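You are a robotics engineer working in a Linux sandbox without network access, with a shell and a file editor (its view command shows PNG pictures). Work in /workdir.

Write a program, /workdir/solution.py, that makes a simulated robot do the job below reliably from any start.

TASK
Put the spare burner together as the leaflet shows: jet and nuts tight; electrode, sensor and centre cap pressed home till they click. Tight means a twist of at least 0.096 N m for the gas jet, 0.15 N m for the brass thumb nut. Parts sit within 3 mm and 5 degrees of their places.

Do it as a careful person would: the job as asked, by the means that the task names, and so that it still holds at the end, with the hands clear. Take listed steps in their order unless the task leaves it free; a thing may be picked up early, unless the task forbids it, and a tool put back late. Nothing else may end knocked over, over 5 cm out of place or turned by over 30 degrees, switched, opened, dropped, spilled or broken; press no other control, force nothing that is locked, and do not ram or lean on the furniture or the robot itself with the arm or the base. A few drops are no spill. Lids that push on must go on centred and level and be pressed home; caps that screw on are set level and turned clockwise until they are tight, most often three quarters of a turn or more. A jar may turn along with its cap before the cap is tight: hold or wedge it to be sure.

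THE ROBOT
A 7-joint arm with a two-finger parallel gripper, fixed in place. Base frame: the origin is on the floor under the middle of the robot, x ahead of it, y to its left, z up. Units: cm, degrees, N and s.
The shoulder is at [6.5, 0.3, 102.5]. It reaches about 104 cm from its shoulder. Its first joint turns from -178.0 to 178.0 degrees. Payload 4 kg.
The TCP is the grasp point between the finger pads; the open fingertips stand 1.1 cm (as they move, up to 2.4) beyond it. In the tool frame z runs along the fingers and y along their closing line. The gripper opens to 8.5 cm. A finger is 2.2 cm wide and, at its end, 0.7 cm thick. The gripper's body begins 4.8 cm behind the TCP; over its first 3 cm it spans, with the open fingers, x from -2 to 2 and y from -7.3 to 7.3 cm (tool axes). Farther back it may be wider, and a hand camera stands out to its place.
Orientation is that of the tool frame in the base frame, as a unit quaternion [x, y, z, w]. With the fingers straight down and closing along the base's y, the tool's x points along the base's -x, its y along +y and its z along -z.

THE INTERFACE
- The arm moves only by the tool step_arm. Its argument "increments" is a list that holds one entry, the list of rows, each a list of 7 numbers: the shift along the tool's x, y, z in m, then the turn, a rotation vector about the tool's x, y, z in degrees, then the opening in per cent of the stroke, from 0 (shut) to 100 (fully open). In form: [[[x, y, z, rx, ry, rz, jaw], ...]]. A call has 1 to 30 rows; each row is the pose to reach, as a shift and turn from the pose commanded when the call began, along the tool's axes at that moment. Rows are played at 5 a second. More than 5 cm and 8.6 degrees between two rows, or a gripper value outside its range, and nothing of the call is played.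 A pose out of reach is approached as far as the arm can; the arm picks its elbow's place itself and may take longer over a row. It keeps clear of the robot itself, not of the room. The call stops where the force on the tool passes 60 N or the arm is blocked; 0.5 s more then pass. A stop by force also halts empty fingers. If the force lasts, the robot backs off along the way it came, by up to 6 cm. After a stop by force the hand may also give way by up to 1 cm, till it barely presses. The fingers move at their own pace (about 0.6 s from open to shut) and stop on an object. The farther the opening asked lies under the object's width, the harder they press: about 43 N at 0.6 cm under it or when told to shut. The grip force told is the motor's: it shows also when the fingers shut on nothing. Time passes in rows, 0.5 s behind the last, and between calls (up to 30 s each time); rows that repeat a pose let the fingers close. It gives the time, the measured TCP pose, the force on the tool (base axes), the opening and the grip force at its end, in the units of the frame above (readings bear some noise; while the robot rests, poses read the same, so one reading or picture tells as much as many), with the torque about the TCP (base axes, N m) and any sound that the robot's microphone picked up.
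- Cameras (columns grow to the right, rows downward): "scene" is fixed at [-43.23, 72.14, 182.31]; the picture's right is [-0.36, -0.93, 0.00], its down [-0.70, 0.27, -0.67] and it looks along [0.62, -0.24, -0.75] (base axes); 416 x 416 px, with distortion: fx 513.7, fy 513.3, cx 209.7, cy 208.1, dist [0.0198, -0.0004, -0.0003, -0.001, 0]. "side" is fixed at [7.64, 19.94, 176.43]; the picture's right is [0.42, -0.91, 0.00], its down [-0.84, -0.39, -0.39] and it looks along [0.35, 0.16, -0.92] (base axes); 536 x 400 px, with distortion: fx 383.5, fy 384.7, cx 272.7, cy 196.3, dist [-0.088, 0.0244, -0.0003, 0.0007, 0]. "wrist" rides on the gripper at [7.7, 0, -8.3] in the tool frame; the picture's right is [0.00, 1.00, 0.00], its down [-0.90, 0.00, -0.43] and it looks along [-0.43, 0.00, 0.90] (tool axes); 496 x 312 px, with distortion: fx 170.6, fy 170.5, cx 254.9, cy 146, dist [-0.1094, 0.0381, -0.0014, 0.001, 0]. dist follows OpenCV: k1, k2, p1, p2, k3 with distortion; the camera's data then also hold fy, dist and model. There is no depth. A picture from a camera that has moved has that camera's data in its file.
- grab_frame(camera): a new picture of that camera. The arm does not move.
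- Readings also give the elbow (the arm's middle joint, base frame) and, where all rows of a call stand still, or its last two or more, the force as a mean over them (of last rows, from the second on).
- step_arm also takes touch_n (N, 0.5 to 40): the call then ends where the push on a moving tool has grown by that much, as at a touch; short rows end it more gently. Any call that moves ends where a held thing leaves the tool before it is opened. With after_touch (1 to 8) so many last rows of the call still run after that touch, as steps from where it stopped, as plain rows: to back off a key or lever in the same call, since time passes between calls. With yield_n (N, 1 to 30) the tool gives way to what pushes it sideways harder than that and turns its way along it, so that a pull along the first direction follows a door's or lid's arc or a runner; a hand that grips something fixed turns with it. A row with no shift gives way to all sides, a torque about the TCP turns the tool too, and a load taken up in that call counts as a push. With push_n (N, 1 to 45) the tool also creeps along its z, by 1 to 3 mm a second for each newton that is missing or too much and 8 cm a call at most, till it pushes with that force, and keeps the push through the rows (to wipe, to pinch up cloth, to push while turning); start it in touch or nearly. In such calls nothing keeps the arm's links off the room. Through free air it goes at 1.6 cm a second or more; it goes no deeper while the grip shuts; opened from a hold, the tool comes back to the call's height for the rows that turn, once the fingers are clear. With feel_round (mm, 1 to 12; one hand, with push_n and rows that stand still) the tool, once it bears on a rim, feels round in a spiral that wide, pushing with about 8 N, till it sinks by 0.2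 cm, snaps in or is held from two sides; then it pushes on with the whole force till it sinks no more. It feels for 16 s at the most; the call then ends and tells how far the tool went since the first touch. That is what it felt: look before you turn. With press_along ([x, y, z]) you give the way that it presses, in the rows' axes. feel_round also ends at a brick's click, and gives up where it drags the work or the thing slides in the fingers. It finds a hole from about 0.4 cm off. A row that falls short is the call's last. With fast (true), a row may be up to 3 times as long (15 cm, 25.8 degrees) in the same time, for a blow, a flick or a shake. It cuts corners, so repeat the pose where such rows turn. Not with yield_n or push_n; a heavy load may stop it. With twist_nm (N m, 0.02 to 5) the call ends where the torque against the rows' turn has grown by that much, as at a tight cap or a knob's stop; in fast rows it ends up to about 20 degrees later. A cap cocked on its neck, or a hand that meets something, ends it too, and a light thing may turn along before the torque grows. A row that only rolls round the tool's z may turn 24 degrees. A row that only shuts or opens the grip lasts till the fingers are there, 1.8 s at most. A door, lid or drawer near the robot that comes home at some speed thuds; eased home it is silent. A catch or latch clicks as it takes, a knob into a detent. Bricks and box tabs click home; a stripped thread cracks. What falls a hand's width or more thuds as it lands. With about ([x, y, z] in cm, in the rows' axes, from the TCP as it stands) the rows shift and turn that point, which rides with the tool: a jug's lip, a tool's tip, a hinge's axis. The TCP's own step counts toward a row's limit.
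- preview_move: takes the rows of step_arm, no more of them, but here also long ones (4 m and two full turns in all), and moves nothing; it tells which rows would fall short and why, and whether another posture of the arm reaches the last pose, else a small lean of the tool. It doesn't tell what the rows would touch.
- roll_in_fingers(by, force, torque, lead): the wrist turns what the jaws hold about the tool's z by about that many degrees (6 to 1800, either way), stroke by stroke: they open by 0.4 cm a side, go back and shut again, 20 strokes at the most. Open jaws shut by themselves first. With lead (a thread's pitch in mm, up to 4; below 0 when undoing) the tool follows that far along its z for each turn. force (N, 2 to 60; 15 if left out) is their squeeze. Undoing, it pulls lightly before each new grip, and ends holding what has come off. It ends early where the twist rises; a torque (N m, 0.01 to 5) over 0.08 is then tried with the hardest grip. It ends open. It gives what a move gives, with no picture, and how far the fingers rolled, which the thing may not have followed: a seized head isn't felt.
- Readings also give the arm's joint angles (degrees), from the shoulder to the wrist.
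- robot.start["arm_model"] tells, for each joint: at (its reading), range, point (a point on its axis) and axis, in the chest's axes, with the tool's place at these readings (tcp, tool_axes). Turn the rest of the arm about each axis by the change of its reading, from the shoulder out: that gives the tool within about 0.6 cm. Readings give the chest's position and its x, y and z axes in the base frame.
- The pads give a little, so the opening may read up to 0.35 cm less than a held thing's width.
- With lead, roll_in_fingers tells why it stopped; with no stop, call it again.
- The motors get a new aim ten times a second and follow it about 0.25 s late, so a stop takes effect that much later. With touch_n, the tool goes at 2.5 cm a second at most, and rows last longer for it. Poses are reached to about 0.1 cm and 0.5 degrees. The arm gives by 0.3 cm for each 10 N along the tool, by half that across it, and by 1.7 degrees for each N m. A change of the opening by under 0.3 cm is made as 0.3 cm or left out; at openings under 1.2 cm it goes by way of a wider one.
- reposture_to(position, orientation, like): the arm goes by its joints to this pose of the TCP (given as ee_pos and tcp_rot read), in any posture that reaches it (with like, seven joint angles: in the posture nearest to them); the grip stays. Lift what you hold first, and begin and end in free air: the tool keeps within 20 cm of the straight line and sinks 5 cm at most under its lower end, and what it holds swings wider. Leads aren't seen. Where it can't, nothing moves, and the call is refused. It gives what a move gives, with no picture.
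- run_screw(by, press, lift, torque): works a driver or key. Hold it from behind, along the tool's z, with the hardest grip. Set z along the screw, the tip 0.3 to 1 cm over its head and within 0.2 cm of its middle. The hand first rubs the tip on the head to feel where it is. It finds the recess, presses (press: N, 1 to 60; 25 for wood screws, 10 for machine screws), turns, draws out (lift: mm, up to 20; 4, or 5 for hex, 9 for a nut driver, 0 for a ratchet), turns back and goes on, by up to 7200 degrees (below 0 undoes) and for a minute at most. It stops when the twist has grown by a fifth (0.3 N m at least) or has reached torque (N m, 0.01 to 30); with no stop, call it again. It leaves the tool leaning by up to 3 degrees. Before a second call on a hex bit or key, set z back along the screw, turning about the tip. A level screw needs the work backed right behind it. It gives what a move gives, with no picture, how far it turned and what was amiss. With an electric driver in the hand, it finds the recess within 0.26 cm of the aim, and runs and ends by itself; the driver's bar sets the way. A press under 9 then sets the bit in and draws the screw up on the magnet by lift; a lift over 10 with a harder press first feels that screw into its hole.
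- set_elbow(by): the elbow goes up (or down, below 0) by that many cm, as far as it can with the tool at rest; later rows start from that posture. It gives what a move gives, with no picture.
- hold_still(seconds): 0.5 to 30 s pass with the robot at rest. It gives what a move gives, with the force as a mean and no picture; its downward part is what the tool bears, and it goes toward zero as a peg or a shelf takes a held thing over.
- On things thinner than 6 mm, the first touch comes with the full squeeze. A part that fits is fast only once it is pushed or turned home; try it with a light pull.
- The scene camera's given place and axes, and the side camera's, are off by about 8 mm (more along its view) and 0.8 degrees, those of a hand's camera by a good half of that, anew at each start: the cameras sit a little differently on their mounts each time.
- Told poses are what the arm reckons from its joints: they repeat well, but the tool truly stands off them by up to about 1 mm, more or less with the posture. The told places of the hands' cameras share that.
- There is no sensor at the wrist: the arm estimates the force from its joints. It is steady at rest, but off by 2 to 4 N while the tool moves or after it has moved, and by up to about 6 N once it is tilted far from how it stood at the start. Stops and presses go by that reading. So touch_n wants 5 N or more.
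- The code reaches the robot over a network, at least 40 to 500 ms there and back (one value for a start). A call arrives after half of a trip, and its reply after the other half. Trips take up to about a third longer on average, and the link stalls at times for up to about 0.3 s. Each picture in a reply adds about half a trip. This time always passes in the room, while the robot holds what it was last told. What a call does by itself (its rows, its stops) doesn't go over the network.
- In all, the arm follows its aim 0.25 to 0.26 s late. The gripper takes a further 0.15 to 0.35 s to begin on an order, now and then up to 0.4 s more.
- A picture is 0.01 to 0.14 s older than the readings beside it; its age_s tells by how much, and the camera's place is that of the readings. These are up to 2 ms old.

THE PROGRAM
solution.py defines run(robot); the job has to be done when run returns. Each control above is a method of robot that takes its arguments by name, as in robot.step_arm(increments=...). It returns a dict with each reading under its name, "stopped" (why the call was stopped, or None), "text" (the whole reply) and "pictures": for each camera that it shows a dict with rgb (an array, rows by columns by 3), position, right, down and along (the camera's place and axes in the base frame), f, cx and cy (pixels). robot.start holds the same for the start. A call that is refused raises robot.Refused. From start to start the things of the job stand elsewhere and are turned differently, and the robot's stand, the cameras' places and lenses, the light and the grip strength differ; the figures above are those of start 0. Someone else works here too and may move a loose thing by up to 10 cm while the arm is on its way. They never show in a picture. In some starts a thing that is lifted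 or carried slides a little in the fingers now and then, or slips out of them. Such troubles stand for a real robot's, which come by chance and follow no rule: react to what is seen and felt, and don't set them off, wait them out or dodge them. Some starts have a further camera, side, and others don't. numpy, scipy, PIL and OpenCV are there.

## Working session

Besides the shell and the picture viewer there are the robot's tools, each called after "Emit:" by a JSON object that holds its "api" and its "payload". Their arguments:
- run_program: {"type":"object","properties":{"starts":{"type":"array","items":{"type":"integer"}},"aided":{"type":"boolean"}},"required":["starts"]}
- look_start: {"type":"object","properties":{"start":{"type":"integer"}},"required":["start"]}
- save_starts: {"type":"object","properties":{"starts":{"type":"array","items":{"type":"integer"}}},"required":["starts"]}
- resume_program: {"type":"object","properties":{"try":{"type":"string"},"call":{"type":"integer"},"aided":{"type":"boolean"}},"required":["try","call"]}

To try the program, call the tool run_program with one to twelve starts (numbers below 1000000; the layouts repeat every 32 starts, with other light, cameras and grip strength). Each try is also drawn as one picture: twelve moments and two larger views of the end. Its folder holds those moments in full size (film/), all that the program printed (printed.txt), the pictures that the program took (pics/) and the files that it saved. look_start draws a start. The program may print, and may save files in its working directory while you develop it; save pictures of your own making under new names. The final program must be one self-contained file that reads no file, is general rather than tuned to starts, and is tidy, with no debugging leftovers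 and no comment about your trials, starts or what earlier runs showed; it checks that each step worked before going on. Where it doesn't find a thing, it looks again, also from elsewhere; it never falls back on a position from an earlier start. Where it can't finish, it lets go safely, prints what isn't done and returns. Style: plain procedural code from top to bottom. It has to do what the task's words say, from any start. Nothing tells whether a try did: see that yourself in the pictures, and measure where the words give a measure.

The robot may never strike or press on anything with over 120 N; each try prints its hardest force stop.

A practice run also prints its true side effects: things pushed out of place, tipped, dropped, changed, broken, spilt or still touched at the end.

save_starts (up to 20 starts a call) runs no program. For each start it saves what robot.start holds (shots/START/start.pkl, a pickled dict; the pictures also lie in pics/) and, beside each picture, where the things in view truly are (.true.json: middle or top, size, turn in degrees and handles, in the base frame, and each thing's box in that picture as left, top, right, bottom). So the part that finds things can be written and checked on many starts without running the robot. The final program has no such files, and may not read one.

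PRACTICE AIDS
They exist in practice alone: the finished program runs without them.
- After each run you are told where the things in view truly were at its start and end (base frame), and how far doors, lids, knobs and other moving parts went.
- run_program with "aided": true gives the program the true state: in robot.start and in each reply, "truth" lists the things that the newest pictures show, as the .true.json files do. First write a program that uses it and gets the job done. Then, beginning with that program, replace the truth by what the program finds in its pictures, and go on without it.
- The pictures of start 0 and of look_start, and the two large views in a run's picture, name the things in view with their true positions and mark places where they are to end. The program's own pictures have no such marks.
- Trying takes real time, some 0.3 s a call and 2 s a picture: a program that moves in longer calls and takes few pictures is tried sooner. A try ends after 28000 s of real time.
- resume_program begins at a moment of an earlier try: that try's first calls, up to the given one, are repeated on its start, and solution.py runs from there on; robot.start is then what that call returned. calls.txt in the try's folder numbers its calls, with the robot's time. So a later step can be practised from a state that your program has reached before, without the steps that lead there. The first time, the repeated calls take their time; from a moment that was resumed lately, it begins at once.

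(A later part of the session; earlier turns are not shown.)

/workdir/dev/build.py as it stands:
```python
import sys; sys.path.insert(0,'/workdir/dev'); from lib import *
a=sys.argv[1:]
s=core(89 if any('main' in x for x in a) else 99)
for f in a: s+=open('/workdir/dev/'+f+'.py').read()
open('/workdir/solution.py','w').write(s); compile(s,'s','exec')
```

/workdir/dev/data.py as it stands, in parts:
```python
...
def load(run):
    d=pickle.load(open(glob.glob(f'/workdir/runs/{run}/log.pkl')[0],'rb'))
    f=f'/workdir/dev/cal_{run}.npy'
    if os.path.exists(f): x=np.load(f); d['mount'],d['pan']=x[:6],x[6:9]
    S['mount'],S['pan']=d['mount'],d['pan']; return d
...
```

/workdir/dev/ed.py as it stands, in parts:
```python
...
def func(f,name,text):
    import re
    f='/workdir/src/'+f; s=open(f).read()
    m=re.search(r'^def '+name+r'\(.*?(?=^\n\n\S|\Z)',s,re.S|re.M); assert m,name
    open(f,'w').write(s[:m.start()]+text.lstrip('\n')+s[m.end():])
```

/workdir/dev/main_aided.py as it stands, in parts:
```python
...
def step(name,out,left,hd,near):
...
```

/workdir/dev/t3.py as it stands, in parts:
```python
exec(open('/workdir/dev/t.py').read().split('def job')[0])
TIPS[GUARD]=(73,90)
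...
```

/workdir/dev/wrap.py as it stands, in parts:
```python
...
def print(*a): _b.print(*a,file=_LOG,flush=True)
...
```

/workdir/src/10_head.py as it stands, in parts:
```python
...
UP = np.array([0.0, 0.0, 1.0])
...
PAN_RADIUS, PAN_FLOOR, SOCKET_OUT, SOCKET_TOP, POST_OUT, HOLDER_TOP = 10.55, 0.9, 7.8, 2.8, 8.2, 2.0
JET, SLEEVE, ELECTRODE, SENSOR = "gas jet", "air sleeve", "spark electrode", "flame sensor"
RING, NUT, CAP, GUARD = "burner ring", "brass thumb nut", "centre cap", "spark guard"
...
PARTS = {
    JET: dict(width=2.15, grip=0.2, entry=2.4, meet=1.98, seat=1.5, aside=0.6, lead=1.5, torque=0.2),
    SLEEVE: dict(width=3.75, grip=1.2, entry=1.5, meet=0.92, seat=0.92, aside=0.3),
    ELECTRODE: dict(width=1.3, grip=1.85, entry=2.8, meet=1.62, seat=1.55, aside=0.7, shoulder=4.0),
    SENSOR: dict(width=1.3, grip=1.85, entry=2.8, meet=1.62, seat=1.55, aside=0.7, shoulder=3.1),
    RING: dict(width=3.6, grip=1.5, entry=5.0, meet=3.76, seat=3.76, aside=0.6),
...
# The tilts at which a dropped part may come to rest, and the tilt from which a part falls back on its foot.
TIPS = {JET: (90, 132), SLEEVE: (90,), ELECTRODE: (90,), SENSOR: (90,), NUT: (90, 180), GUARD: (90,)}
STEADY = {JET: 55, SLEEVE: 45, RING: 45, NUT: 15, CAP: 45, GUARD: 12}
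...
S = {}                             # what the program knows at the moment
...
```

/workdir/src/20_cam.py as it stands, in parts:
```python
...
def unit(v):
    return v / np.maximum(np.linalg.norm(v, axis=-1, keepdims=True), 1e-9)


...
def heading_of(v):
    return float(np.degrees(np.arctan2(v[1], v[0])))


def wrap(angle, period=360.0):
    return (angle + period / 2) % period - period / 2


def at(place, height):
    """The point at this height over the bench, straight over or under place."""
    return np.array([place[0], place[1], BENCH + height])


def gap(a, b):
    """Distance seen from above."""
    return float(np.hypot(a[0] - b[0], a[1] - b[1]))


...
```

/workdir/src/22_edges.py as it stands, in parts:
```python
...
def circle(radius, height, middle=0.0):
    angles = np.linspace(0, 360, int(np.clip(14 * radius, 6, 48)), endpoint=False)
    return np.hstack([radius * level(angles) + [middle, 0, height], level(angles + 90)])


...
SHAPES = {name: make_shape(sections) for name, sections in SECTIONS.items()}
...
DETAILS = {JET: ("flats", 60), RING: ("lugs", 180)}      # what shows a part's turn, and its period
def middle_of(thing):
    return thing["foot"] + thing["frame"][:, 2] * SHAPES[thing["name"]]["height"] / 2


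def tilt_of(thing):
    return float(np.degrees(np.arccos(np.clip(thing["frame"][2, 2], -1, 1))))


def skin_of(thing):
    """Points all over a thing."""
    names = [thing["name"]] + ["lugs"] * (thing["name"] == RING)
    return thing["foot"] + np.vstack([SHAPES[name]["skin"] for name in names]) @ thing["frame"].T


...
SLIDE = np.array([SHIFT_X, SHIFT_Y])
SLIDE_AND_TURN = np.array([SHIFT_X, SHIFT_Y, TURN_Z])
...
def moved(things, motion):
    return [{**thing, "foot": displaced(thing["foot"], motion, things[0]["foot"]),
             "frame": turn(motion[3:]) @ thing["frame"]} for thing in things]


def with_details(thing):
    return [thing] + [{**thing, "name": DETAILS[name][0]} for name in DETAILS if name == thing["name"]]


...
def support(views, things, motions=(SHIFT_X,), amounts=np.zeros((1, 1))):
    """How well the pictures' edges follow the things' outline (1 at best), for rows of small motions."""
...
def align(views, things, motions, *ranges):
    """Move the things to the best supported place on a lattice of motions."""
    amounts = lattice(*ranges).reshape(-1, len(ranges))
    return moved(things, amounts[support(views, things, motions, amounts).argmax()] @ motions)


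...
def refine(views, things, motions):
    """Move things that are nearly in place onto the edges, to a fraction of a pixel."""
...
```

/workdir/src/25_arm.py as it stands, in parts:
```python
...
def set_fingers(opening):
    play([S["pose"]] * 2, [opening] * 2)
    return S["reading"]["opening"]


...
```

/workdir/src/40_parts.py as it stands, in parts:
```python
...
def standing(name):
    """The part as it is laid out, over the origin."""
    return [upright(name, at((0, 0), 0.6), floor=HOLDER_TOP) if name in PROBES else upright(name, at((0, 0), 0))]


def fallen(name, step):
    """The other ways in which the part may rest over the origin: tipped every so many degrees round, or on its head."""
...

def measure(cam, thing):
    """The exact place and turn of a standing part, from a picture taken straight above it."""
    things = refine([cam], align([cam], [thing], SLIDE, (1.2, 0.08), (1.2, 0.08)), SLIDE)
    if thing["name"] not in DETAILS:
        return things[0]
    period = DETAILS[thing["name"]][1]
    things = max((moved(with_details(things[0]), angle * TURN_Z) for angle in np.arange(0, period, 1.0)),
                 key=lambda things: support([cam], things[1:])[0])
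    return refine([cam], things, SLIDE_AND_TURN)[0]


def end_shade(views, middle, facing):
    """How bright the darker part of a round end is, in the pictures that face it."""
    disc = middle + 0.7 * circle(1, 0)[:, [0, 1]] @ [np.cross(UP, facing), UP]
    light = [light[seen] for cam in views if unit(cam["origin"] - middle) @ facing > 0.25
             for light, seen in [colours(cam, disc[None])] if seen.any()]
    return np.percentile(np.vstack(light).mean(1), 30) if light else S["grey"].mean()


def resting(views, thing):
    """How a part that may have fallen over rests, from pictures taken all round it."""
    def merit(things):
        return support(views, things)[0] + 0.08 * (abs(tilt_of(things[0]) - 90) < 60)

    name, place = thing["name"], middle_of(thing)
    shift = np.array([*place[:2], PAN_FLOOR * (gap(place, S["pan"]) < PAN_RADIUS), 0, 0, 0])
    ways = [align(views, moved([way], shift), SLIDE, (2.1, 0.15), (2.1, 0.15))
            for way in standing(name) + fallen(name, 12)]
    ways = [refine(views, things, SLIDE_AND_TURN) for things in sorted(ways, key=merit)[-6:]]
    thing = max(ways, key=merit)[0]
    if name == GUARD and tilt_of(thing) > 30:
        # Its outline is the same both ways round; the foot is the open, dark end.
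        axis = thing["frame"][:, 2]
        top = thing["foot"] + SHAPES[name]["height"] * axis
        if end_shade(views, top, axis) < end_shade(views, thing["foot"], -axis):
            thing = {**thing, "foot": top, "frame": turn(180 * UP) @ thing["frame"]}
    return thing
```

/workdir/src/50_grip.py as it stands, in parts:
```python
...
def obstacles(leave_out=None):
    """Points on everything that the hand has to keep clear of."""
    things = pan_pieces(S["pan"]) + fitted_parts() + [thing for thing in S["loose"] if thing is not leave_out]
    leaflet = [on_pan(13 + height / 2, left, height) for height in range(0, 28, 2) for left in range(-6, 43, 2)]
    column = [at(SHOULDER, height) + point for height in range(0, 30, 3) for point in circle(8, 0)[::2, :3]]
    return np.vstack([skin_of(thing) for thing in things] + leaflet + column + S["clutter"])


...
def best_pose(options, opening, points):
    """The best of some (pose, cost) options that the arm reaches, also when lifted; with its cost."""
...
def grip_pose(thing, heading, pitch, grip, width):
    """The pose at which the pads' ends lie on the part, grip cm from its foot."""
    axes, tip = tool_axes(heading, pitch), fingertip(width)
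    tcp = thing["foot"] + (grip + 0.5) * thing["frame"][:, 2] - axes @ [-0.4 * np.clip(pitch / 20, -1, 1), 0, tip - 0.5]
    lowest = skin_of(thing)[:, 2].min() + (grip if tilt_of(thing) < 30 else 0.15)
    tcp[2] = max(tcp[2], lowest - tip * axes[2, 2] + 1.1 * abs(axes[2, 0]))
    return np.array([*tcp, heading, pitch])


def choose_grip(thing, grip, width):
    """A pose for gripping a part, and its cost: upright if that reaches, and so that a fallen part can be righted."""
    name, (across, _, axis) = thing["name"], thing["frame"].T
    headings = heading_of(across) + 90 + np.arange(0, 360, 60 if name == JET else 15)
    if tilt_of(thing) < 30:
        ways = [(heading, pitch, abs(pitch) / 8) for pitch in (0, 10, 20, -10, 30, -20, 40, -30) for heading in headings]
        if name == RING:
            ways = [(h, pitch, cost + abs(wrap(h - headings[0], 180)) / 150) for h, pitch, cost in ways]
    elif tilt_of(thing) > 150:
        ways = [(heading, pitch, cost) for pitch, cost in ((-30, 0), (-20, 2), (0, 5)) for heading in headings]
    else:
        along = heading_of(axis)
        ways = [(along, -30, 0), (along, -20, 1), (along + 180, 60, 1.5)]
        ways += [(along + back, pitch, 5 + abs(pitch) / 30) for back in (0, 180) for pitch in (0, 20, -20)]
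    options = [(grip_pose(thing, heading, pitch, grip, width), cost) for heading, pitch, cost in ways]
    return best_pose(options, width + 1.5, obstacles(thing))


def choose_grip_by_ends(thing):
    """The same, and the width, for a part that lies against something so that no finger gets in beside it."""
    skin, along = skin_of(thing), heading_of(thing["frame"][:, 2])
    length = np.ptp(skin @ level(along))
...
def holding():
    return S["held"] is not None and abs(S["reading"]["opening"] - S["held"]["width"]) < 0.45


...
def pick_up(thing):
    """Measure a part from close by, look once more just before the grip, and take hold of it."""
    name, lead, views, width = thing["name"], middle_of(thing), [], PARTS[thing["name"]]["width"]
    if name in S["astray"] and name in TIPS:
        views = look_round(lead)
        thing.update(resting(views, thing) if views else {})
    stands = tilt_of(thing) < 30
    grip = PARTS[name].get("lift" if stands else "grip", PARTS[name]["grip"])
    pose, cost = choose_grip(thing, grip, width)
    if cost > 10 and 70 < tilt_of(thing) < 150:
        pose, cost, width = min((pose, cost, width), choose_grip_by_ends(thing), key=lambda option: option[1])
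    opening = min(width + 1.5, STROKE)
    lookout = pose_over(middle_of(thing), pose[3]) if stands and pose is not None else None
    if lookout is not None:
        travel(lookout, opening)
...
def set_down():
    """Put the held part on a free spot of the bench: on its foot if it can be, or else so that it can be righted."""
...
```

```bash
cd /workdir && cat > dev/t2.py <<'E'
import sys; sys.path.insert(0,'/workdir/dev'); from ed import *
sub('10_head.py','''TIPS = {JET: (90, 132), SLEEVE: (90,), ELECTRODE: (90,), SENSOR: (90,), NUT: (90, 180), GUARD: (90,)}''',
'''TIPS = {JET: (90, 132), SLEEVE: (90,), ELECTRODE: (90,), SENSOR: (90,), RING: (20,), NUT: (90, 180), GUARD: (73, 90)}''')
sub('22_edges.py','''def skin_of(thing):''','''def foot_down(thing):
    return tilt_of(thing) < 45


def skin_of(thing):''')
func('40_parts.py','measure','''
def measure(cam, thing):
    """The exact place and turn of a standing part, from a picture taken straight above it."""
    things = refine([cam], align([cam], [thing], SLIDE, (1.2, 0.08), (1.2, 0.08)), SLIDE)
    if thing["name"] not in DETAILS:
        return things[0]
    spin = np.append(np.zeros(3), thing["frame"][:, 2])
    things = max((moved(with_details(things[0]), angle * spin) for angle in range(DETAILS[thing["name"]][1])),
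                 key=lambda things: support([cam], things[1:])[0])
    return refine([cam], things, SLIDE_AND_TURN)[0]


def propped_up(views, things):
    """Let things rise and lean, as they do where one side of them rests on something."""
    ranges = np.array([(0.6, 0.3), (0.6, 0.3), (1.2, 0.3), (12, 4), (12, 4)])
    for scale in (1.0, 0.4):
        things = align(views, things, np.eye(5, 6), *scale * ranges)
    return refine(views, things, np.eye(5, 6))
''')
func('40_parts.py','resting','''
def resting(views, thing):
    """How a part that may have fallen over rests, from pictures taken all round it."""
    def merit(things):
        return support(views, things)[0] + 0.08 * (abs(tilt_of(things[0]) - 90) < 60)

    name, place = thing["name"], middle_of(thing)
    shift = np.array([*place[:2], PAN_FLOOR * (gap(place, S["pan"]) < PAN_RADIUS), 0, 0, 0])
    ways = [align(views, moved([way], shift), SLIDE, (2.1, 0.15), (2.1, 0.15))
            for way in standing(name) + fallen(name, 12)]
    ways = [refine(views, things, SLIDE_AND_TURN) for things in sorted(ways, key=merit)[-6:]]
    thing = max(ways, key=merit)[0]
    if name == RING:
        propped = max((propped_up(views, things) for things in ways), key=merit)
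        thing = propped[0] if merit(propped) > merit([thing]) + 0.04 else thing
    if name == GUARD and not foot_down(thing):
        # Its outline is the same both ways round; the foot is the open, dark end.
        axis = thing["frame"][:, 2]
        top = thing["foot"] + SHAPES[name]["height"] * axis
        if end_shade(views, top, axis) < end_shade(views, thing["foot"], -axis):
            thing = {**thing, "foot": top, "frame": thing["frame"] * [-1, 1, -1]}
    return thing
''')
sub('40_parts.py','''    disc = middle + 0.7 * circle(1, 0)[:, [0, 1]] @ [np.cross(UP, facing), UP]
''','''    across = unit(np.cross(UP, facing))
    disc = middle + 0.7 * circle(1, 0)[:, :2] @ [across, np.cross(facing, across)]
''')
sub('50_grip.py','(grip if tilt_of(thing) < 30 else 0.15)','(grip if foot_down(thing) else 0.15)')
sub('50_grip.py','stands = tilt_of(thing) < 30','stands = foot_down(thing)')
func('50_grip.py','choose_grip','''
def choose_grip(thing, grip, width):
    """A pose for gripping a part, and its cost: along its axis if that reaches, else so that it can be righted."""
    name, (across, _, axis), tilt = thing["name"], thing["frame"].T, tilt_of(thing)
    along, headings = heading_of(axis), heading_of(across) + 90 + np.arange(0, 360, 60 if name == JET else 15)
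    leans = (0, 10, 20, -10, 30, -20, 40, -30)
    if tilt < 5:
        ways = [(heading, pitch, abs(pitch) / 8) for pitch in leans for heading in headings]
        if name == RING:
            ways = [(h, pitch, cost + abs(wrap(h - headings[0], 180)) / 150) for h, pitch, cost in ways]
    elif foot_down(thing):
        ways = [(heading, pitch + lean, abs(lean) / 8) for lean in leans[:4]
                for heading, pitch in ((along, -tilt), (along + 180, tilt))]
    elif tilt > 150:
        ways = [(heading, pitch, cost) for pitch, cost in ((-30, 0), (-20, 2), (0, 5)) for heading in headings]
    else:
        ways = [(along, -30, 0), (along, -20, 1), (along + 180, 60, 1.5)]
        ways += [(along + back, pitch, 5 + abs(pitch) / 30) for back in (0, 180) for pitch in (0, 20, -20)]
    options = [(grip_pose(thing, heading, pitch, grip, width), cost) for heading, pitch, cost in ways]
    return best_pose(options, width + 1.5, obstacles(thing))
''')
E
python3 dev/t2.py; grep -n "tilt_of" src/*; ls dev/main*; cat dev/main_aided.py | head -20; sed -n 235,245p runs/026_start66/calls.txt; grep -n "pic\[3[3-6]\]" runs/026_start66/log.txt; ls runs/ | wc -l
```

```text
src/22_edges.py:50:def tilt_of(thing):
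src/22_edges.py:55:    return tilt_of(thing) < 45
src/40_parts.py:136:        return support(views, things)[0] + 0.08 * (abs(tilt_of(things[0]) - 90) < 60)
src/50_grip.py:45:    name, (across, _, axis), tilt = thing["name"], thing["frame"].T, tilt_of(thing)
src/50_grip.py:145:    if cost > 10 and 70 < tilt_of(thing) < 150:
dev/main_aided.py
dev/main_data.py
dev/main_data2.py

PARTS = {
 "gas jet":        dict(height=1.8, width=2.1, grip=0.2, radius=1.2, seat=1.5, meet=2.0),
 "air sleeve":     dict(height=2.8, width=3.8, grip=1.2, radius=1.9, seat=0.9, meet=0.9),
 "spark electrode":dict(height=4.9, width=1.3, grip=1.8, radius=0.65, seat=1.55, meet=1.7, shoulder=4.0),
 "flame sensor":   dict(height=5.1, width=1.3, grip=1.8, radius=0.65, seat=1.55, meet=1.7, shoulder=3.2),
 "burner ring":    dict(height=3.1, width=3.6, grip=1.5, radius=5.5, seat=3.8, meet=3.8),
 "brass thumb nut":dict(height=2.2, width=2.5, grip=1.1, radius=1.25, seat=4.1, meet=4.7),
 "centre cap":     dict(height=1.4, width=4.8, grip=0.3, radius=2.4, seat=6.2, meet=6.3, shoulder=1.4),
 "spark guard":    dict(height=6.2, width=2.9, grip=4.5, radius=1.45, seat=0.9, meet=0.9),
}
T={}
def see(tag):
    S['tag']=tag; cam=look()
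    for n in {t['name'] for t in S['robot'].now}:
        new=[t for t in S['robot'].now if t['name']==n]
        if n=='brass thumb nut' and len(new)==1 and len(T.get(n,[]))==2:
            k=int(np.argmin([np.linalg.norm(np.array(t['centre'])-new[0]['centre']) for t in T[n]])); T[n][k]=new[0]
        else: T[n]=new
    return cam
235 425.5 s step_arm
236 427.4 s step_arm
237 428.9 s step_arm
238 430.3 s step_arm
239 432.5 s step_arm
240 434.0 s step_arm
241 438.7 s step_arm
242 440.3 s set_elbow
243 441.4 s step_arm
244 441.7 s grab_frame
245 444.1 s step_arm
348:  #234 pic[33] pick_up
363:  #244 pic[34] look_from<survey
367:  #248 pic[35] look_from<survey
371:  #252 pic[36] look_from<survey
113
```

```bash
cd /workdir && cat > dev/drop2.py <<'E'

ATTEMPTS=9
_dropped=[]; _carry=carry_over; _carry_out=carry_out; _P={}; _run0=run
def run(robot):
    r=np.random.default_rng(int(robot.start['pictures']['scene']['rgb'].astype(np.int64).sum()))
    _P.update(rng=r,plan=[RING,CAP,GUARD]); print('>> PLAN',_P['plan'])
    _run0(robot)
def carry_over(pose):
    name,r=S['held']['name'],_P['rng']
    if name not in _dropped:
        _dropped.append(name)
        p=S['pan'][:2]+unit(S['pose'][:2]-S['pan'][:2])*(r.uniform(5,16) if name==RING else r.uniform(8.5,12.5))
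        _carry(np.array([*at(p,11),S['pose'][3],S['pose'][4]]))
        set_fingers(PARTS[name]['width']+0.5); set_fingers(0)
        print('>> FORCED DROP',name,'wall',S['pose'],gap(p,S['pan']))
        return holding()
    return _carry(pose)
def carry_out(step):
    if step[0] not in _P['plan'] or step[0] in _dropped: return
    if step[0]==CAP and all(s[0]!=RING for s in S['done']): return
    global STEPS
    STEPS=S['done']+[step]+[s for s in STEPS if s not in S['done'] and s!=step]
    try: _carry_out(step)
    except GiveUp as e:
        print('Stopped',e)
        if holding(): set_down()
E
python3 dev/build.py drop2 wrap
```

```text
(no output)
```

Emit:
{"api": "run_program", "payload": {"starts": [0,1,2,3,4,5,6,7,8,9,10,11], "aided": true}}

```text
start 0: the program ran to its end; ended at 1340 s after 822 calls; force stops 0; side effects: none; picture: runs/028_start0/film.png
truly, at the start (base frame, cm): air sleeve middle [64.0, 45.5, 75.4], turned 147.0 degrees; burner ring middle [21.5, 63.2, 75.5], turned 30.0 degrees; spark guard middle [38.5, 25.9, 77.1], turned 32.0 degrees; gas jet middle [20.0, 46.4, 74.9], turned -160.0 degrees; centre cap middle [49.1, 19.7, 74.7], turned -156.0 degrees; spark electrode middle [57.8, 38.5, 77.0], turned -9.0 degrees; flame sensor middle [63.3, 37.6, 77.1], turned -9.0 degrees; brass thumb nut middle [18.8, 40.0, 75.1], turned -175.0 degrees; brass thumb nut middle [55.9, 29.4, 75.1], turned 164.0 degrees
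truly, at the end (base frame, cm): air sleeve middle [64.0, 45.5, 75.4], turned 147.0 degrees; burner ring middle [33.6, 51.0, 77.3], turned 24.0 degrees; spark guard middle [34.3, 42.8, 78.0], turned 79.0 degrees; gas jet middle [20.0, 46.4, 74.9], turned -160.0 degrees; centre cap middle [49.1, 19.7, 74.7], turned -156.0 degrees; spark electrode middle [57.8, 38.5, 77.0], turned -9.0 degrees; flame sensor middle [63.3, 37.6, 77.1], turned -9.0 degrees; brass thumb nut middle [18.8, 40.0, 75.1], turned -175.0 degrees; brass thumb nut middle [55.9, 29.4, 75.1], turned 164.0 degrees; burner pan middle [39.7, 48.4, 76.5], turned -45.0 degrees; probe holder middle [60.6, 38.0, 75.0], turned -9.0 degrees; burner leaflet middle [43.9, 78.0, 87.3], turned -45.0 degrees

start 1: the program ran to its end; ended at 1962 s after 1394 calls; force stops 0; side effects: none; picture: runs/028_start1/film.png
truly, at the start (base frame, cm): air sleeve middle [29.7, 34.6, 75.4], turned -179.0 degrees; burner ring middle [25.3, 67.7, 75.5], turned 50.0 degrees; spark guard middle [44.4, 23.4, 77.1], turned 71.0 degrees; gas jet middle [61.4, 38.0, 74.9], turned 83.0 degrees; centre cap middle [39.1, 33.5, 74.7], turned 21.0 degrees; spark electrode middle [60.7, 55.6, 77.0], turned -14.0 degrees; flame sensor middle [66.1, 54.2, 77.1], turned -14.0 degrees; brass thumb nut middle [19.5, 43.6, 75.1], turned -121.0 degrees; brass thumb nut middle [17.7, 52.8, 75.1], turned -88.0 degrees
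truly, at the end (base frame, cm): air sleeve middle [29.7, 34.6, 75.4], turned -179.0 degrees; burner ring middle [39.7, 53.4, 79.3], turned -45.0 degrees; spark guard middle [34.1, 47.9, 78.0], turned -100.0 degrees; gas jet middle [61.4, 38.0, 74.9], turned 83.0 degrees; centre cap middle [47.8, 36.1, 74.7], turned -74.0 degrees; spark electrode middle [60.7, 55.6, 77.0], turned -14.0 degrees; flame sensor middle [66.1, 54.2, 77.1], turned -14.0 degrees; brass thumb nut middle [19.5, 43.6, 75.1], turned -121.0 degrees; brass thumb nut middle [17.7, 52.8, 75.1], turned -88.0 degrees; burner pan middle [39.7, 53.4, 76.5], turned -45.0 degrees; probe holder middle [63.4, 54.9, 75.0], turned -14.0 degrees; burner leaflet middle [43.9, 83.0, 87.3], turned -45.0 degrees

start 2: the program ran to its end; ended at 1033 s after 747 calls; force stops 0; side effects: none; picture: runs/028_start2/film.png
truly, at the start (base frame, cm): air sleeve middle [51.3, 16.9, 75.4], turned 20.0 degrees; burner ring middle [24.8, 53.0, 75.5], turned 50.0 degrees; spark guard middle [58.0, 23.2, 77.1], turned 82.0 degrees; gas jet middle [33.2, 19.3, 74.9], turned 171.0 degrees; centre cap middle [46.9, 10.5, 74.7], turned 0.0 degrees; spark electrode middle [58.1, 38.2, 77.0], turned -77.0 degrees; flame sensor middle [59.4, 32.8, 77.1], turned -77.0 degrees; brass thumb nut middle [44.9, 18.1, 75.1], turned -35.0 degrees; brass thumb nut middle [37.3, 13.1, 75.1], turned 147.0 degrees
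truly, at the end (base frame, cm): air sleeve middle [51.3, 16.9, 75.4], turned 20.0 degrees; burner ring middle [39.7, 38.3, 79.3], turned -44.0 degrees; spark guard middle [34.3, 32.7, 78.0], turned 15.0 degrees; gas jet middle [33.2, 19.3, 74.9], turned 171.0 degrees; centre cap middle [40.8, 27.2, 76.4], turned 11.0 degrees; spark electrode middle [58.1, 38.2, 77.0], turned -77.0 degrees; flame sensor middle [59.4, 32.8, 77.1], turned -77.0 degrees; brass thumb nut middle [44.9, 18.1, 75.1], turned -35.0 degrees; brass thumb nut middle [37.3, 13.1, 75.1], turned 147.0 degrees; burner pan middle [39.7, 38.3, 76.5], turned -44.0 degrees; probe holder middle [58.7, 35.5, 75.0], turned -77.0 degrees; burner leaflet middle [43.9, 68.0, 87.3], turned -45.0 degrees

start 3: the program ran to its end; ended at 2773 s after 1806 calls; force stops 0; side effects: none; picture: runs/028_start3/film.png
truly, at the start (base frame, cm): air sleeve middle [44.3, -12.1, 75.4], turned -156.0 degrees; burner ring middle [53.3, 32.1, 75.5], turned -19.0 degrees; spark guard middle [69.7, -2.6, 77.1], turned -22.0 degrees; gas jet middle [31.7, 1.8, 74.9], turned 71.0 degrees; centre cap middle [34.0, -13.5, 74.7], turned 31.0 degrees; spark electrode middle [62.4, -8.0, 77.0], turned -77.0 degrees; flame sensor middle [63.7, -13.4, 77.1], turned -77.0 degrees; brass thumb nut middle [34.5, -4.6, 75.1], turned 175.0 degrees; brass thumb nut middle [37.1, 30.4, 75.1], turned 155.0 degrees; burner pan middle [51.7, 9.7, 76.5], turned -90.0 degrees; burner leaflet middle [75.6, 27.7, 87.3], turned -90.0 degrees; lamp board middle [43.7, 57.2, 74.8], turned -90.0 degrees; pink filter middle [58.2, 57.2, 74.6], turned -90.0 degrees
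truly, at the end (base frame, cm): air sleeve middle [44.3, -12.1, 75.4], turned -156.0 degrees; burner ring middle [51.7, 9.8, 79.3], turned -90.0 degrees; spark guard middle [58.0, 5.3, 78.3], turned -15.0 degrees; gas jet middle [31.7, 1.8, 74.9], turned 71.0 degrees; centre cap middle [58.4, 28.1, 74.7], turned -4.0 degrees; spark electrode middle [62.4, -8.0, 77.0], turned -77.0 degrees; flame sensor middle [63.7, -13.4, 77.1], turned -77.0 degrees; brass thumb nut middle [34.5, -4.6, 75.1], turned 175.0 degrees; brass thumb nut middle [37.1, 30.4, 75.1], turned 155.0 degrees; probe holder middle [63.1, -10.7, 75.0], turned -77.0 degrees; burner pan middle [51.7, 9.7, 76.5], turned -90.0 degrees

start 4: the program ran to its end; ended at 1068 s after 794 calls; force stops 0; side effects: none; picture: runs/028_start4/film.png
truly, at the start (base frame, cm): air sleeve middle [56.0, 24.0, 75.4], turned -67.0 degrees; burner ring middle [24.4, 57.6, 75.5], turned 55.0 degrees; spark guard middle [50.0, 26.7, 77.1], turned -37.0 degrees; gas jet middle [40.7, 19.0, 74.9], turned -116.0 degrees; centre cap middle [48.8, 19.5, 74.7], turned 2.0 degrees; spark electrode middle [58.3, 37.9, 77.0], turned -55.0 degrees; flame sensor middle [61.5, 33.3, 77.1], turned -55.0 degrees; brass thumb nut middle [5.5, 48.1, 75.1], turned 164.0 degrees; brass thumb nut middle [30.0, 23.6, 75.1], turned -135.0 degrees
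truly, at the end (base frame, cm): air sleeve middle [56.0, 24.0, 75.4], turned -67.0 degrees; burner ring middle [39.7, 43.4, 79.3], turned -45.0 degrees; spark guard middle [34.2, 37.9, 78.0], turned -13.0 degrees; gas jet middle [40.7, 19.0, 74.9], turned -116.0 degrees; centre cap middle [42.7, 31.8, 76.4], turned 33.0 degrees; spark electrode middle [58.3, 37.9, 77.0], turned -55.0 degrees; flame sensor middle [61.5, 33.3, 77.1], turned -55.0 degrees; brass thumb nut middle [5.5, 48.1, 75.1], turned 164.0 degrees; brass thumb nut middle [30.0, 23.6, 75.1], turned -135.0 degrees; burner pan middle [39.7, 43.4, 76.5], turned -45.0 degrees; probe holder middle [59.9, 35.6, 75.0], turned -55.0 degrees; burner leaflet middle [43.9, 73.0, 87.3], turned -45.0 degrees

start 5: the program ran to its end; ended at 3174 s after 1878 calls; force stops 0; side effects: none; picture: runs/028_start5/film.png
truly, at the start (base frame, cm): air sleeve middle [45.2, -20.6, 75.4], turned -59.0 degrees; burner ring middle [51.1, 25.7, 75.5], turned -11.0 degrees; spark guard middle [37.4, -11.8, 77.1], turned -55.0 degrees; gas jet middle [34.7, -6.9, 74.9], turned -155.0 degrees; centre cap middle [34.1, -19.2, 74.7], turned 54.0 degrees; spark electrode middle [61.4, -17.0, 77.0], turned -61.0 degrees; flame sensor middle [64.1, -21.9, 77.1], turned -61.0 degrees; brass thumb nut middle [30.2, -3.3, 75.1], turned -88.0 degrees; brass thumb nut middle [32.3, 22.2, 75.1], turned 27.0 degrees
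truly, at the end (base frame, cm): air sleeve middle [45.2, -20.6, 75.4], turned -59.0 degrees; burner ring middle [51.7, 2.7, 79.3], turned -90.0 degrees; spark guard middle [46.2, -3.0, 78.3], turned -52.0 degrees; gas jet middle [34.7, -6.9, 74.9], turned -155.0 degrees; centre cap middle [58.4, 21.1, 74.7], turned 33.0 degrees; spark electrode middle [61.4, -17.0, 77.0], turned -61.0 degrees; flame sensor middle [64.1, -21.9, 77.1], turned -61.0 degrees; brass thumb nut middle [30.2, -3.3, 75.1], turned -88.0 degrees; brass thumb nut middle [32.3, 22.2, 75.1], turned 27.0 degrees; probe holder middle [62.7, -19.4, 75.0], turned -61.0 degrees; burner pan middle [51.7, 2.6, 76.5], turned -90.0 degrees

start 6: the program ran to its end; ended at 1654 s after 1164 calls; force stops 0; side effects: none; picture: runs/028_start6/film.png
truly, at the start (base frame, cm): air sleeve middle [39.9, 28.1, 75.4], turned 76.0 degrees; burner ring middle [14.7, 64.1, 75.5], turned 51.0 degrees; spark guard middle [51.3, 51.3, 77.1], turned -153.0 degrees; gas jet middle [5.3, 45.0, 74.9], turned 83.0 degrees; centre cap middle [34.4, 20.7, 74.7], turned -56.0 degrees; spark electrode middle [48.0, 41.7, 77.0], turned -63.0 degrees; flame sensor middle [50.5, 36.7, 77.1], turned -63.0 degrees; brass thumb nut middle [8.7, 40.1, 75.1], turned 165.0 degrees; brass thumb nut middle [7.2, 49.3, 75.1], turned -4.0 degrees; burner pan middle [29.7, 48.4, 76.5], turned -45.0 degrees; probe holder middle [49.3, 39.2, 75.0], turned -63.0 degrees
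truly, at the end (base frame, cm): air sleeve middle [39.9, 28.1, 75.4], turned 76.0 degrees; burner ring middle [29.9, 48.5, 79.4], turned -45.0 degrees; spark guard middle [37.3, 49.7, 78.2], turned -143.0 degrees; gas jet middle [5.3, 45.0, 74.9], turned 83.0 degrees; centre cap middle [33.2, 48.7, 79.7], turned -89.0 degrees; spark electrode middle [48.0, 41.7, 77.0], turned -63.0 degrees; flame sensor middle [50.5, 36.7, 77.1], turned -63.0 degrees; brass thumb nut middle [8.7, 40.1, 75.1], turned 165.0 degrees; brass thumb nut middle [7.2, 49.3, 75.1], turned -4.0 degrees; burner pan middle [29.7, 48.4, 76.5], turned -45.0 degrees; burner leaflet middle [33.9, 78.0, 87.3], turned -45.0 degrees; probe holder middle [49.3, 39.2, 75.0], turned -63.0 degrees

start 7: the program ran to its end; ended at 1199 s after 810 calls; force stops 0; side effects: none; picture: runs/028_start7/film.png
truly, at the start (base frame, cm): air sleeve middle [47.3, 29.7, 75.4], turned 134.0 degrees; burner ring middle [20.0, 68.5, 75.5], turned 44.0 degrees; spark guard middle [33.5, 26.5, 77.1], turned 43.0 degrees; gas jet middle [10.8, 52.4, 74.9], turned -18.0 degrees; centre cap middle [65.2, 47.5, 74.7], turned -13.0 degrees; spark electrode middle [52.9, 47.4, 77.0], turned -58.0 degrees; flame sensor middle [55.9, 42.7, 77.1], turned -58.0 degrees; brass thumb nut middle [13.2, 45.1, 75.1], turned -159.0 degrees; brass thumb nut middle [16.4, 52.1, 75.1], turned -158.0 degrees; probe holder middle [54.4, 45.0, 75.0], turned -58.0 degrees; burner pan middle [34.7, 53.4, 76.5], turned -45.0 degrees
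truly, at the end (base frame, cm): air sleeve middle [47.3, 29.7, 75.4], turned 134.0 degrees; burner ring middle [34.8, 53.3, 79.3], turned -45.0 degrees; spark guard middle [29.2, 47.9, 78.0], turned 110.0 degrees; gas jet middle [10.8, 52.4, 74.9], turned -18.0 degrees; centre cap middle [34.8, 53.3, 80.9], turned -7.0 degrees; spark electrode middle [52.9, 47.4, 77.0], turned -58.0 degrees; flame sensor middle [55.9, 42.7, 77.1], turned -58.0 degrees; brass thumb nut middle [13.2, 45.1, 75.1], turned -159.0 degrees; brass thumb nut middle [16.4, 52.1, 75.1], turned -158.0 degrees; burner pan middle [34.7, 53.4, 76.5], turned -45.0 degrees; probe holder middle [54.4, 45.0, 75.0], turned -58.0 degrees; burner leaflet middle [38.9, 83.0, 87.3], turned -45.0 degrees

start 8: the program ran to its end; ended at 672 s after 384 calls; force stops 0; side effects: none; picture: runs/028_start8/film.png
truly, at the start (base frame, cm): air sleeve middle [42.4, 27.1, 75.4], turned 127.0 degrees; burner ring middle [15.7, 65.0, 75.5], turned 47.0 degrees; spark guard middle [35.2, 18.2, 77.1], turned 121.0 degrees; gas jet middle [48.2, 26.6, 74.9], turned -117.0 degrees; centre cap middle [32.0, 28.4, 74.7], turned -144.0 degrees; spark electrode middle [47.4, 48.8, 77.0], turned -58.0 degrees; flame sensor middle [50.4, 44.0, 77.1], turned -58.0 degrees; brass thumb nut middle [24.1, 24.7, 75.1], turned -49.0 degrees; brass thumb nut middle [6.3, 46.4, 75.1], turned 18.0 degrees; probe holder middle [48.9, 46.4, 75.0], turned -58.0 degrees
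truly, at the end (base frame, cm): air sleeve middle [42.4, 27.1, 75.4], turned 127.0 degrees; burner ring middle [29.8, 48.5, 79.3], turned -45.0 degrees; spark guard middle [24.2, 42.9, 78.0], turned 100.0 degrees; gas jet middle [48.2, 26.6, 74.9], turned -117.0 degrees; centre cap middle [29.8, 48.5, 80.9], turned -153.0 degrees; spark electrode middle [47.4, 48.8, 77.0], turned -58.0 degrees; flame sensor middle [50.4, 44.0, 77.1], turned -58.0 degrees; brass thumb nut middle [24.1, 24.7, 75.1], turned -49.0 degrees; brass thumb nut middle [6.3, 46.4, 75.1], turned 18.0 degrees; burner pan middle [29.7, 48.4, 76.5], turned -45.0 degrees; probe holder middle [48.9, 46.4, 75.0], turned -58.0 degrees; burner leaflet middle [33.9, 78.0, 87.3], turned -45.0 degrees

start 9: the program ran to its end; ended at 2041 s after 1491 calls; force stops 0; side effects: none; picture: runs/028_start9/film.png
truly, at the start (base frame, cm): air sleeve middle [55.1, 24.1, 75.4], turned 179.0 degrees; burner ring middle [33.0, 58.8, 75.5], turned 44.0 degrees; spark guard middle [47.0, 19.9, 77.1], turned 129.0 degrees; gas jet middle [37.4, 26.7, 74.9], turned -56.0 degrees; centre cap middle [56.8, 13.3, 74.7], turned -120.0 degrees; spark electrode middle [73.3, 39.6, 77.0], turned -72.0 degrees; flame sensor middle [75.0, 34.3, 77.1], turned -72.0 degrees; brass thumb nut middle [29.7, 43.0, 75.1], turned -165.0 degrees; brass thumb nut middle [21.5, 40.0, 75.1], turned -100.0 degrees; burner pan middle [49.7, 43.4, 76.5], turned -45.0 degrees; probe holder middle [74.2, 36.9, 75.0], turned -72.0 degrees
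truly, at the end (base frame, cm): air sleeve middle [55.6, 22.1, 75.4], turned 171.0 degrees; burner ring middle [49.6, 43.4, 79.3], turned -45.0 degrees; spark guard middle [44.2, 37.9, 78.0], turned 159.0 degrees; gas jet middle [37.4, 26.7, 74.9], turned -56.0 degrees; centre cap middle [57.8, 34.6, 75.8], turned 142.0 degrees; spark electrode middle [73.3, 39.6, 77.0], turned -72.0 degrees; flame sensor middle [75.0, 34.3, 77.1], turned -72.0 degrees; brass thumb nut middle [29.7, 43.0, 75.1], turned -165.0 degrees; brass thumb nut middle [21.5, 40.0, 75.1], turned -100.0 degrees; burner pan middle [49.7, 43.4, 76.5], turned -45.0 degrees; probe holder middle [74.2, 36.9, 75.0], turned -72.0 degrees; burner leaflet middle [53.9, 73.0, 87.3], turned -45.0 degrees

start 10: the program ran to its end; ended at 1976 s after 1355 calls; force stops 0; side effects: none; picture: runs/028_start10/film.png
truly, at the start (base frame, cm): air sleeve middle [49.0, 26.8, 75.4], turned 175.0 degrees; burner ring middle [25.8, 69.7, 75.5], turned 44.0 degrees; spark guard middle [61.8, 55.8, 77.1], turned 139.0 degrees; gas jet middle [21.1, 40.5, 74.9], turned -140.0 degrees; centre cap middle [40.3, 28.3, 74.7], turned 17.0 degrees; spark electrode middle [57.9, 46.7, 77.0], turned -41.0 degrees; flame sensor middle [62.1, 43.0, 77.1], turned -41.0 degrees; brass thumb nut middle [12.0, 51.6, 75.1], turned 63.0 degrees; brass thumb nut middle [21.7, 49.7, 75.1], turned -72.0 degrees
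truly, at the end (base frame, cm): air sleeve middle [49.0, 26.8, 75.4], turned 175.0 degrees; burner ring middle [39.7, 53.4, 79.3], turned -45.0 degrees; spark guard middle [34.2, 47.9, 78.0], turned 55.0 degrees; gas jet middle [21.1, 40.5, 74.9], turned -140.0 degrees; centre cap middle [48.1, 35.7, 74.7], turned 46.0 degrees; spark electrode middle [57.9, 46.7, 77.0], turned -41.0 degrees; flame sensor middle [62.1, 43.0, 77.1], turned -41.0 degrees; brass thumb nut middle [12.0, 51.6, 75.1], turned 63.0 degrees; brass thumb nut middle [21.7, 49.7, 75.1], turned -72.0 degrees; burner pan middle [39.7, 53.4, 76.5], turned -45.0 degrees; probe holder middle [60.0, 44.9, 75.0], turned -41.0 degrees; burner leaflet middle [43.9, 83.0, 87.3], turned -45.0 degrees

start 11: the program ran to its end; ended at 1063 s after 802 calls; force stops 0; side effects: none; picture: runs/028_start11/film.png
truly, at the start (base frame, cm): air sleeve middle [54.2, 37.4, 75.4], turned 73.0 degrees; burner ring middle [21.7, 68.6, 75.5], turned 45.0 degrees; spark guard middle [40.7, 34.9, 77.1], turned -151.0 degrees; gas jet middle [32.7, 28.0, 74.9], turned -179.0 degrees; centre cap middle [42.2, 28.1, 74.7], turned -31.0 degrees; spark electrode middle [52.5, 49.7, 77.0], turned -58.0 degrees; flame sensor middle [55.4, 45.0, 77.1], turned -58.0 degrees; brass thumb nut middle [4.4, 64.8, 75.1], turned 41.0 degrees; brass thumb nut middle [15.0, 52.1, 75.1], turned -177.0 degrees; burner pan middle [34.7, 53.4, 76.5], turned -45.0 degrees; probe holder middle [53.9, 47.3, 75.0], turned -58.0 degrees
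truly, at the end (base frame, cm): air sleeve middle [54.2, 37.4, 75.4], turned 73.0 degrees; burner ring middle [34.7, 53.4, 79.3], turned -45.0 degrees; spark guard middle [29.2, 47.9, 78.0], turned -152.0 degrees; gas jet middle [32.7, 28.0, 74.9], turned -179.0 degrees; centre cap middle [36.9, 46.2, 75.6], turned -29.0 degrees; spark electrode middle [52.5, 49.7, 77.0], turned -58.0 degrees; flame sensor middle [55.4, 45.0, 77.1], turned -58.0 degrees; brass thumb nut middle [4.4, 64.8, 75.1], turned 41.0 degrees; brass thumb nut middle [15.0, 52.1, 75.1], turned -177.0 degrees; burner pan middle [34.7, 53.4, 76.5], turned -45.0 degrees; probe holder middle [53.9, 47.3, 75.0], turned -58.0 degrees; burner leaflet middle [38.9, 83.0, 87.3], turned -45.0 degrees
```

```bash
cd /workdir && python3 dev/s.py 028 | sed 's/ lean[^ ]*//g' | cut -c1-600; for s in 0 1 2 3 4 5 6 9 10 11; do echo "-- $s"; python3 - <<E
import pickle
d=pickle.load(open('/workdir/runs/028_start$s/log.pkl','rb')); last={}
for i,p in enumerate(d['pics']):
    for t in p['truth'] or []:
        if t['name'] in('centre cap','burner ring','spark guard') and not p['state'].get('held'):
            k=(round(t['centre'][0]/2),round(t['centre'][1]/2),round(t['tilt']/8))
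            if last.get(t['name'])!=k and t['name'] in last and t['tilt']>3: print('  ',i,t['name'],t['centre'],'tilt',t['tilt'],'r %.1f'%((t['centre'][0]-d['pan'][0])**2+(t['centre'][1]-d['pan'][1])**2)**.5)
            last[t['name']]=k
E
done
```

```text
028_start0 tall |jet |sleeve |electrode |sensor |ring S DROP-wall carry_over! S rest7 close_on! pick_up! S rest7 close_on! pick_up! S rest7 close_on! pick_up! S rest7 close_on! pick_up! S rest7 close_on! pick_up! S rest7 close_on! pick_up! S rest7 close_on! pick_up! S rest7 close_on! pick_up! 
      Stopped the burner ring couldn't be fetched and fitted |nut |nut |cap |guard DROP-wall carry_over! S rest90 noplace set_down rest0 f3 OK 1339.7
028_start1 tall |jet |sleeve |electrode |sensor |ring S DROP-wall carry_over! S rest23 f2 |nut |nut |cap DROP-wall carry_over! S f3! f3! f3! set_down f4! f3! f3! set_down f4! f3! f3! set_down f4! f3! f3! set_down f4! f3! f3! set_down f4! f3! f3! set_down f4! f3! f3! set_down SLIP carry_over! 
      Stopped the centre cap couldn't be fetched and fitted |guard DROP-wall carry_over! S rest90 noplace set_down rest90 noplace set_down rest0 f4 OK 1962.3
028_start2 tall |jet |sleeve |electrode |sensor |ring S DROP-wall carry_over! S rest35 f2 |nut |nut |cap DROP-wall carry_over! S close_on! pick_up! S pick_up! S pick_up! PANMOVED S pick_up! S pick_up! S pick_up! S pick_up! S pick_up! 
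      Stopped the centre cap couldn't be fetched and fitted |guard DROP-wall carry_over! S rest90 noplace set_down rest0 f3 OK 1032.9
028_start3 tall |jet |sleeve |electrode |sensor |ring S DROP-wall carry_over! S rest20 f2 |nut |nut |cap DROP-wall carry_over! S f3! f3! f3! set_down f4! f3! f3! set_down f4! f3! f3! set_down f4! f3! f3! set_down f4! f3! f3! set_down f4! f3! f3! set_down f4! f3! f3! set_down f4! f3! f3! set_down 
      Stopped the centre cap couldn't be fetched and fitted |guard DROP-wall carry_over! S rest35 ends pick_up! S rest35 pick_up! S rest35 ends pick_up! S rest35 pick_up! S rest35 pick_up! S rest35 pick_up! S rest35 pick_up! S rest35 pick_up! 
      Stopped the spark guard couldn't be fetched and fitted OK 2773.2
028_start4 tall |jet |sleeve |electrode |sensor |ring S DROP-wall carry_over! S rest29 f2 |nut |nut |cap DROP-wall carry_over! S pick_up! S pick_up! S pick_up! S pick_up! S pick_up! S close_on! pick_up! S pick_up! S pick_up! 
      Stopped the centre cap couldn't be fetched and fitted |guard DROP-wall carry_over! S rest90 noplace set_down rest90 noplace set_down rest0 f4 OK 1068.4
028_start5 tall |jet |sleeve |electrode |sensor |ring S DROP-wall carry_over! S rest13 f3 |nut |nut |cap DROP-wall carry_over! S f3! f3! f3! set_down f4! f3! f3! set_down f4! f3! f3! set_down f4! f3! f3! set_down f4! f3! f3! set_down f4! f3! f3! set_down f4! f3! f3! set_down f4! f3! f3! set_down 
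      Stopped the centre cap couldn't be fetched and fitted |guard DROP-wall carry_over! S rest38 ends close_on! pick_up! S rest38 ends pick_up! S rest38 ends pick_up! S rest38 ends pick_up! S rest38 ends pick_up! S rest38 ends pick_up! S rest38 pick_up! S rest38 pick_up! 
      Stopped the spark guard couldn't be fetched and fitted OK 3173.6
028_start6 tall |jet |sleeve |electrode |sensor |ring S DROP-wall carry_over! S rest18 f2 |nut |nut |cap DROP-wall carry_over! S f2 p3! make_fast! S pick_up! S pick_up! S pick_up! S pick_up! S pick_up! S pick_up! S pick_up! 
      Stopped the centre cap couldn't be fetched and fitted |guard DROP-wall carry_over! S rest41 pick_up! S rest41 ends pick_up! S rest41 pick_up! S rest41 pick_up! S rest41 ends pick_up! S rest41 pick_up! S rest41 pick_up! S rest41 ends pick_up! 
      Stopped the spark guard couldn't be fetched and fitted OK 1653.8
028_start7 tall |jet |sleeve |electrode |sensor |ring S DROP-wall carry_over! S rest12 SLIP carry_over! S rest12 f2 |nut |nut |cap DROP-wall carry_over! S pick_up! S pick_up! S pick_up! S f2 p2 |guard DROP-wall carry_over! S rest90 pick_up! S rest90 pick_up! S rest90 noplace set_down rest0 f3 OK 1198.6
028_start8 tall |jet |sleeve |electrode |sensor |ring S SLIP DROP-wall carry_over! S rest0 f2 |nut |nut |cap DROP-wall carry_over! S f2 p1 |guard SLIP DROP-wall carry_over! S rest0 f2 OK 671.6
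028_start9 tall |jet |sleeve |electrode |sensor |ring S DROP-wall carry_over! S rest7 close_on! pick_up! S rest7 close_on! pick_up! S rest7 f2 |nut |nut |cap DROP-wall carry_over! S f3! f3! f3! set_down f4! f3! f3! set_down f4! f3! f3! set_down f4! f3! f3! set_down f4! f3! f3! set_down f4! f3! f3! set_down f4! f3! f3! set_down SLIP carry_over! 
      Stopped the centre cap couldn't be fetched and fitted |guard DROP-wall carry_over! S rest90 noplace set_down rest0 f3 OK 2040.8
028_start10 tall |jet |sleeve |electrode |sensor |ring S DROP-wall carry_over! S rest21 f2 |nut |nut |cap pick_up! S DROP-wall carry_over! S f3! f3! f3! set_down f4! f3! f3! set_down f4! f3! f3! set_down f4! f3! f3! set_down f4! f3! f3! set_down f4! f3! f3! set_down f4! f3! f3! set_down 
      Stopped the centre cap couldn't be fetched and fitted |guard DROP-wall carry_over! S rest0 f2 OK 1976.0
028_start11 tall |jet |sleeve |electrode |sensor |ring S pick_up! S DROP-wall carry_over! S rest33 f2 |nut |nut |cap DROP-wall carry_over! S close_on! pick_up! S close_on! pick_up! S close_on! pick_up! S close_on! pick_up! S close_on! pick_up! S close_on! pick_up! S close_on! pick_up! S close_on! pick_up! 
      Stopped the centre cap couldn't be fetched and fitted |guard DROP-wall carry_over! S rest90 noplace set_down rest0 f3 OK 1062.7
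-- 0
   19 burner ring [33.6, 51.1, 77.3] tilt 7 r 6.8
   165 spark guard [38.9, 33.4, 75.5] tilt 90 r 15.0
-- 1
   19 burner ring [36.2, 56.9, 79.4] tilt 23 r 4.9
   41 centre cap [37.9, 37.0, 74.7] tilt 180 r 16.5
   58 centre cap [53.4, 39.6, 74.7] tilt 180 r 19.5
   63 centre cap [47.9, 35.7, 74.7] tilt 180 r 19.5
   83 centre cap [53.4, 39.5, 74.7] tilt 180 r 19.5
   88 centre cap [47.9, 35.8, 74.7] tilt 180 r 19.4
   92 spark guard [42.6, 36.9, 75.5] tilt 90 r 16.7
   109 spark guard [18.8, 62.5, 75.4] tilt 90 r 22.8
-- 2
   19 burner ring [35.8, 42.4, 79.2] tilt 35 r 5.6
   41 centre cap [42.4, 26.8, 75.9] tilt 35 r 11.9
   55 centre cap [40.8, 27.2, 76.4] tilt 90 r 11.2
   148 spark guard [53.9, 27.4, 75.5] tilt 90 r 18.0
-- 3
   19 burner ring [53.9, 20.9, 77.3] tilt 20 r 11.4
   41 centre cap [43.0, -3.4, 74.7] tilt 180 r 15.7
   58 centre cap [58.2, 28.0, 74.7] tilt 180 r 19.4
   95 spark guard [58.0, 5.3, 78.3] tilt 35 r 7.7
-- 4
   19 burner ring [29.7, 52.1, 78.0] tilt 29 r 13.4
   41 centre cap [43.8, 33.0, 76.3] tilt 49 r 11.1
   120 centre cap [42.8, 31.8, 76.4] tilt 90 r 11.9
   133 burner ring [39.3, 42.9, 79.6] tilt 29 r 0.7
   149 spark guard [52.1, 33.6, 75.5] tilt 90 r 15.6
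   166 spark guard [49.5, 23.0, 75.5] tilt 90 r 22.5
-- 5
   19 burner ring [51.2, 17.2, 76.7] tilt 13 r 14.6
   41 centre cap [45.1, -12.8, 74.7] tilt 180 r 16.8
   58 centre cap [58.4, 21.0, 74.7] tilt 180 r 19.5
   63 centre cap [39.0, 17.7, 74.7] tilt 180 r 19.7
   68 centre cap [58.4, 21.0, 74.7] tilt 180 r 19.5
   88 centre cap [58.4, 21.1, 74.7] tilt 180 r 19.6
   95 spark guard [46.2, -3.0, 78.3] tilt 38 r 7.9
-- 6
   19 burner ring [26.4, 51.7, 79.6] tilt 18 r 4.7
   56 burner ring [29.9, 48.5, 79.3] tilt 5 r 0.3
   56 centre cap [33.1, 48.6, 79.9] tilt 81 r 3.5
   153 spark guard [37.3, 49.7, 78.2] tilt 41 r 7.8
   153 centre cap [33.2, 48.7, 79.7] tilt 85 r 3.6
-- 9
   19 burner ring [43.9, 45.8, 77.3] tilt 7 r 6.2
   77 centre cap [54.2, 27.2, 74.7] tilt 180 r 16.8
   94 centre cap [63.6, 29.6, 74.7] tilt 180 r 19.7
   126 centre cap [57.7, 34.6, 75.8] tilt 140 r 12.0
   128 spark guard [46.6, 25.7, 75.5] tilt 90 r 17.9
-- 10
   19 burner ring [33.5, 63.1, 77.3] tilt 21 r 11.5
   51 centre cap [41.9, 36.3, 74.7] tilt 180 r 17.3
   68 centre cap [48.1, 35.6, 74.7] tilt 180 r 19.7
-- 11
   29 burner ring [30.3, 56.8, 79.2] tilt 33 r 5.6
   64 burner ring [34.3, 52.9, 79.6] tilt 29 r 0.6
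   78 burner ring [34.3, 52.9, 79.6] tilt 29 r 0.6
   92 burner ring [34.3, 52.9, 79.6] tilt 29 r 0.6
   106 burner ring [34.3, 52.9, 79.6] tilt 29 r 0.6
   120 burner ring [34.3, 52.9, 79.6] tilt 29 r 0.6
   134 burner ring [34.3, 52.9, 79.6] tilt 29 r 0.6
   148 burner ring [34.3, 52.9, 79.6] tilt 29 r 0.6
   162 burner ring [34.3, 52.9, 79.6] tilt 29 r 0.6
   165 spark guard [40.3, 37.3, 75.5] tilt 90 r 17.0
```

```bash
cd /workdir && cat > dev/t5.py <<'E'
import glob,re,os,pickle,numpy as np
n=0
for d in sorted(glob.glob('/workdir/runs/0*')):
    r=os.path.basename(d)
    if r[:3] not in('016','017','018','019','020','021','022','023','026','027') or not os.path.exists(d+'/log.txt'): continue
    n+=1
    L=open(d+'/log.txt').read().split('\n'); step=''; g=None; prev=None
    try: D=pickle.load(open(d+'/log.pkl','rb'))
    except Exception: continue
    for i,l in enumerate(L):
        if l.startswith('=='): step=l.split("'")[1]
        m=re.search(r'#(\d+) (\S*) t=\S+ p=\[([^\]]*)\].* o=(\S+)',l)
        if not m: continue
        p=np.array(eval(m[3]))
        if m[2]=='set_fingers': g=p
        if 'left the tool' in l and g is not None and D.get('pan') is not None:
            after=[q for q in D['pics'] if q['n']>int(m[1])][:10]; T=[t for q in after for t in (q['truth'] or []) if t['name']==step]
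            t=min(T,key=lambda t:np.hypot(*(np.array(t['centre'][:2])-p[:2]))) if T else None
            print(r,step[-6:],m[2],'moved %.1f up %.1f, r %.1f'%(np.hypot(*(p-g)[:2]),p[2]-g[2],np.hypot(*(p[:2]-D['pan'][:2]))),'->',t and ('off %.1f r %.1f tilt %d'%(np.hypot(*(np.array(t['centre'][:2])-p[:2])),np.hypot(*(np.array(t['centre'][:2])-D['pan'][:2])),t['tilt'])))
print(n)
E
python3 dev/t5.py
```

```text
Traceback (most recent call last):
  File "/workdir/dev/t5.py", line 11, in <module>
    if l.startswith('=='): step=l.split("'")[1]
                                ~~~~~~~~~~~~^^^
IndexError: list index out of range
```

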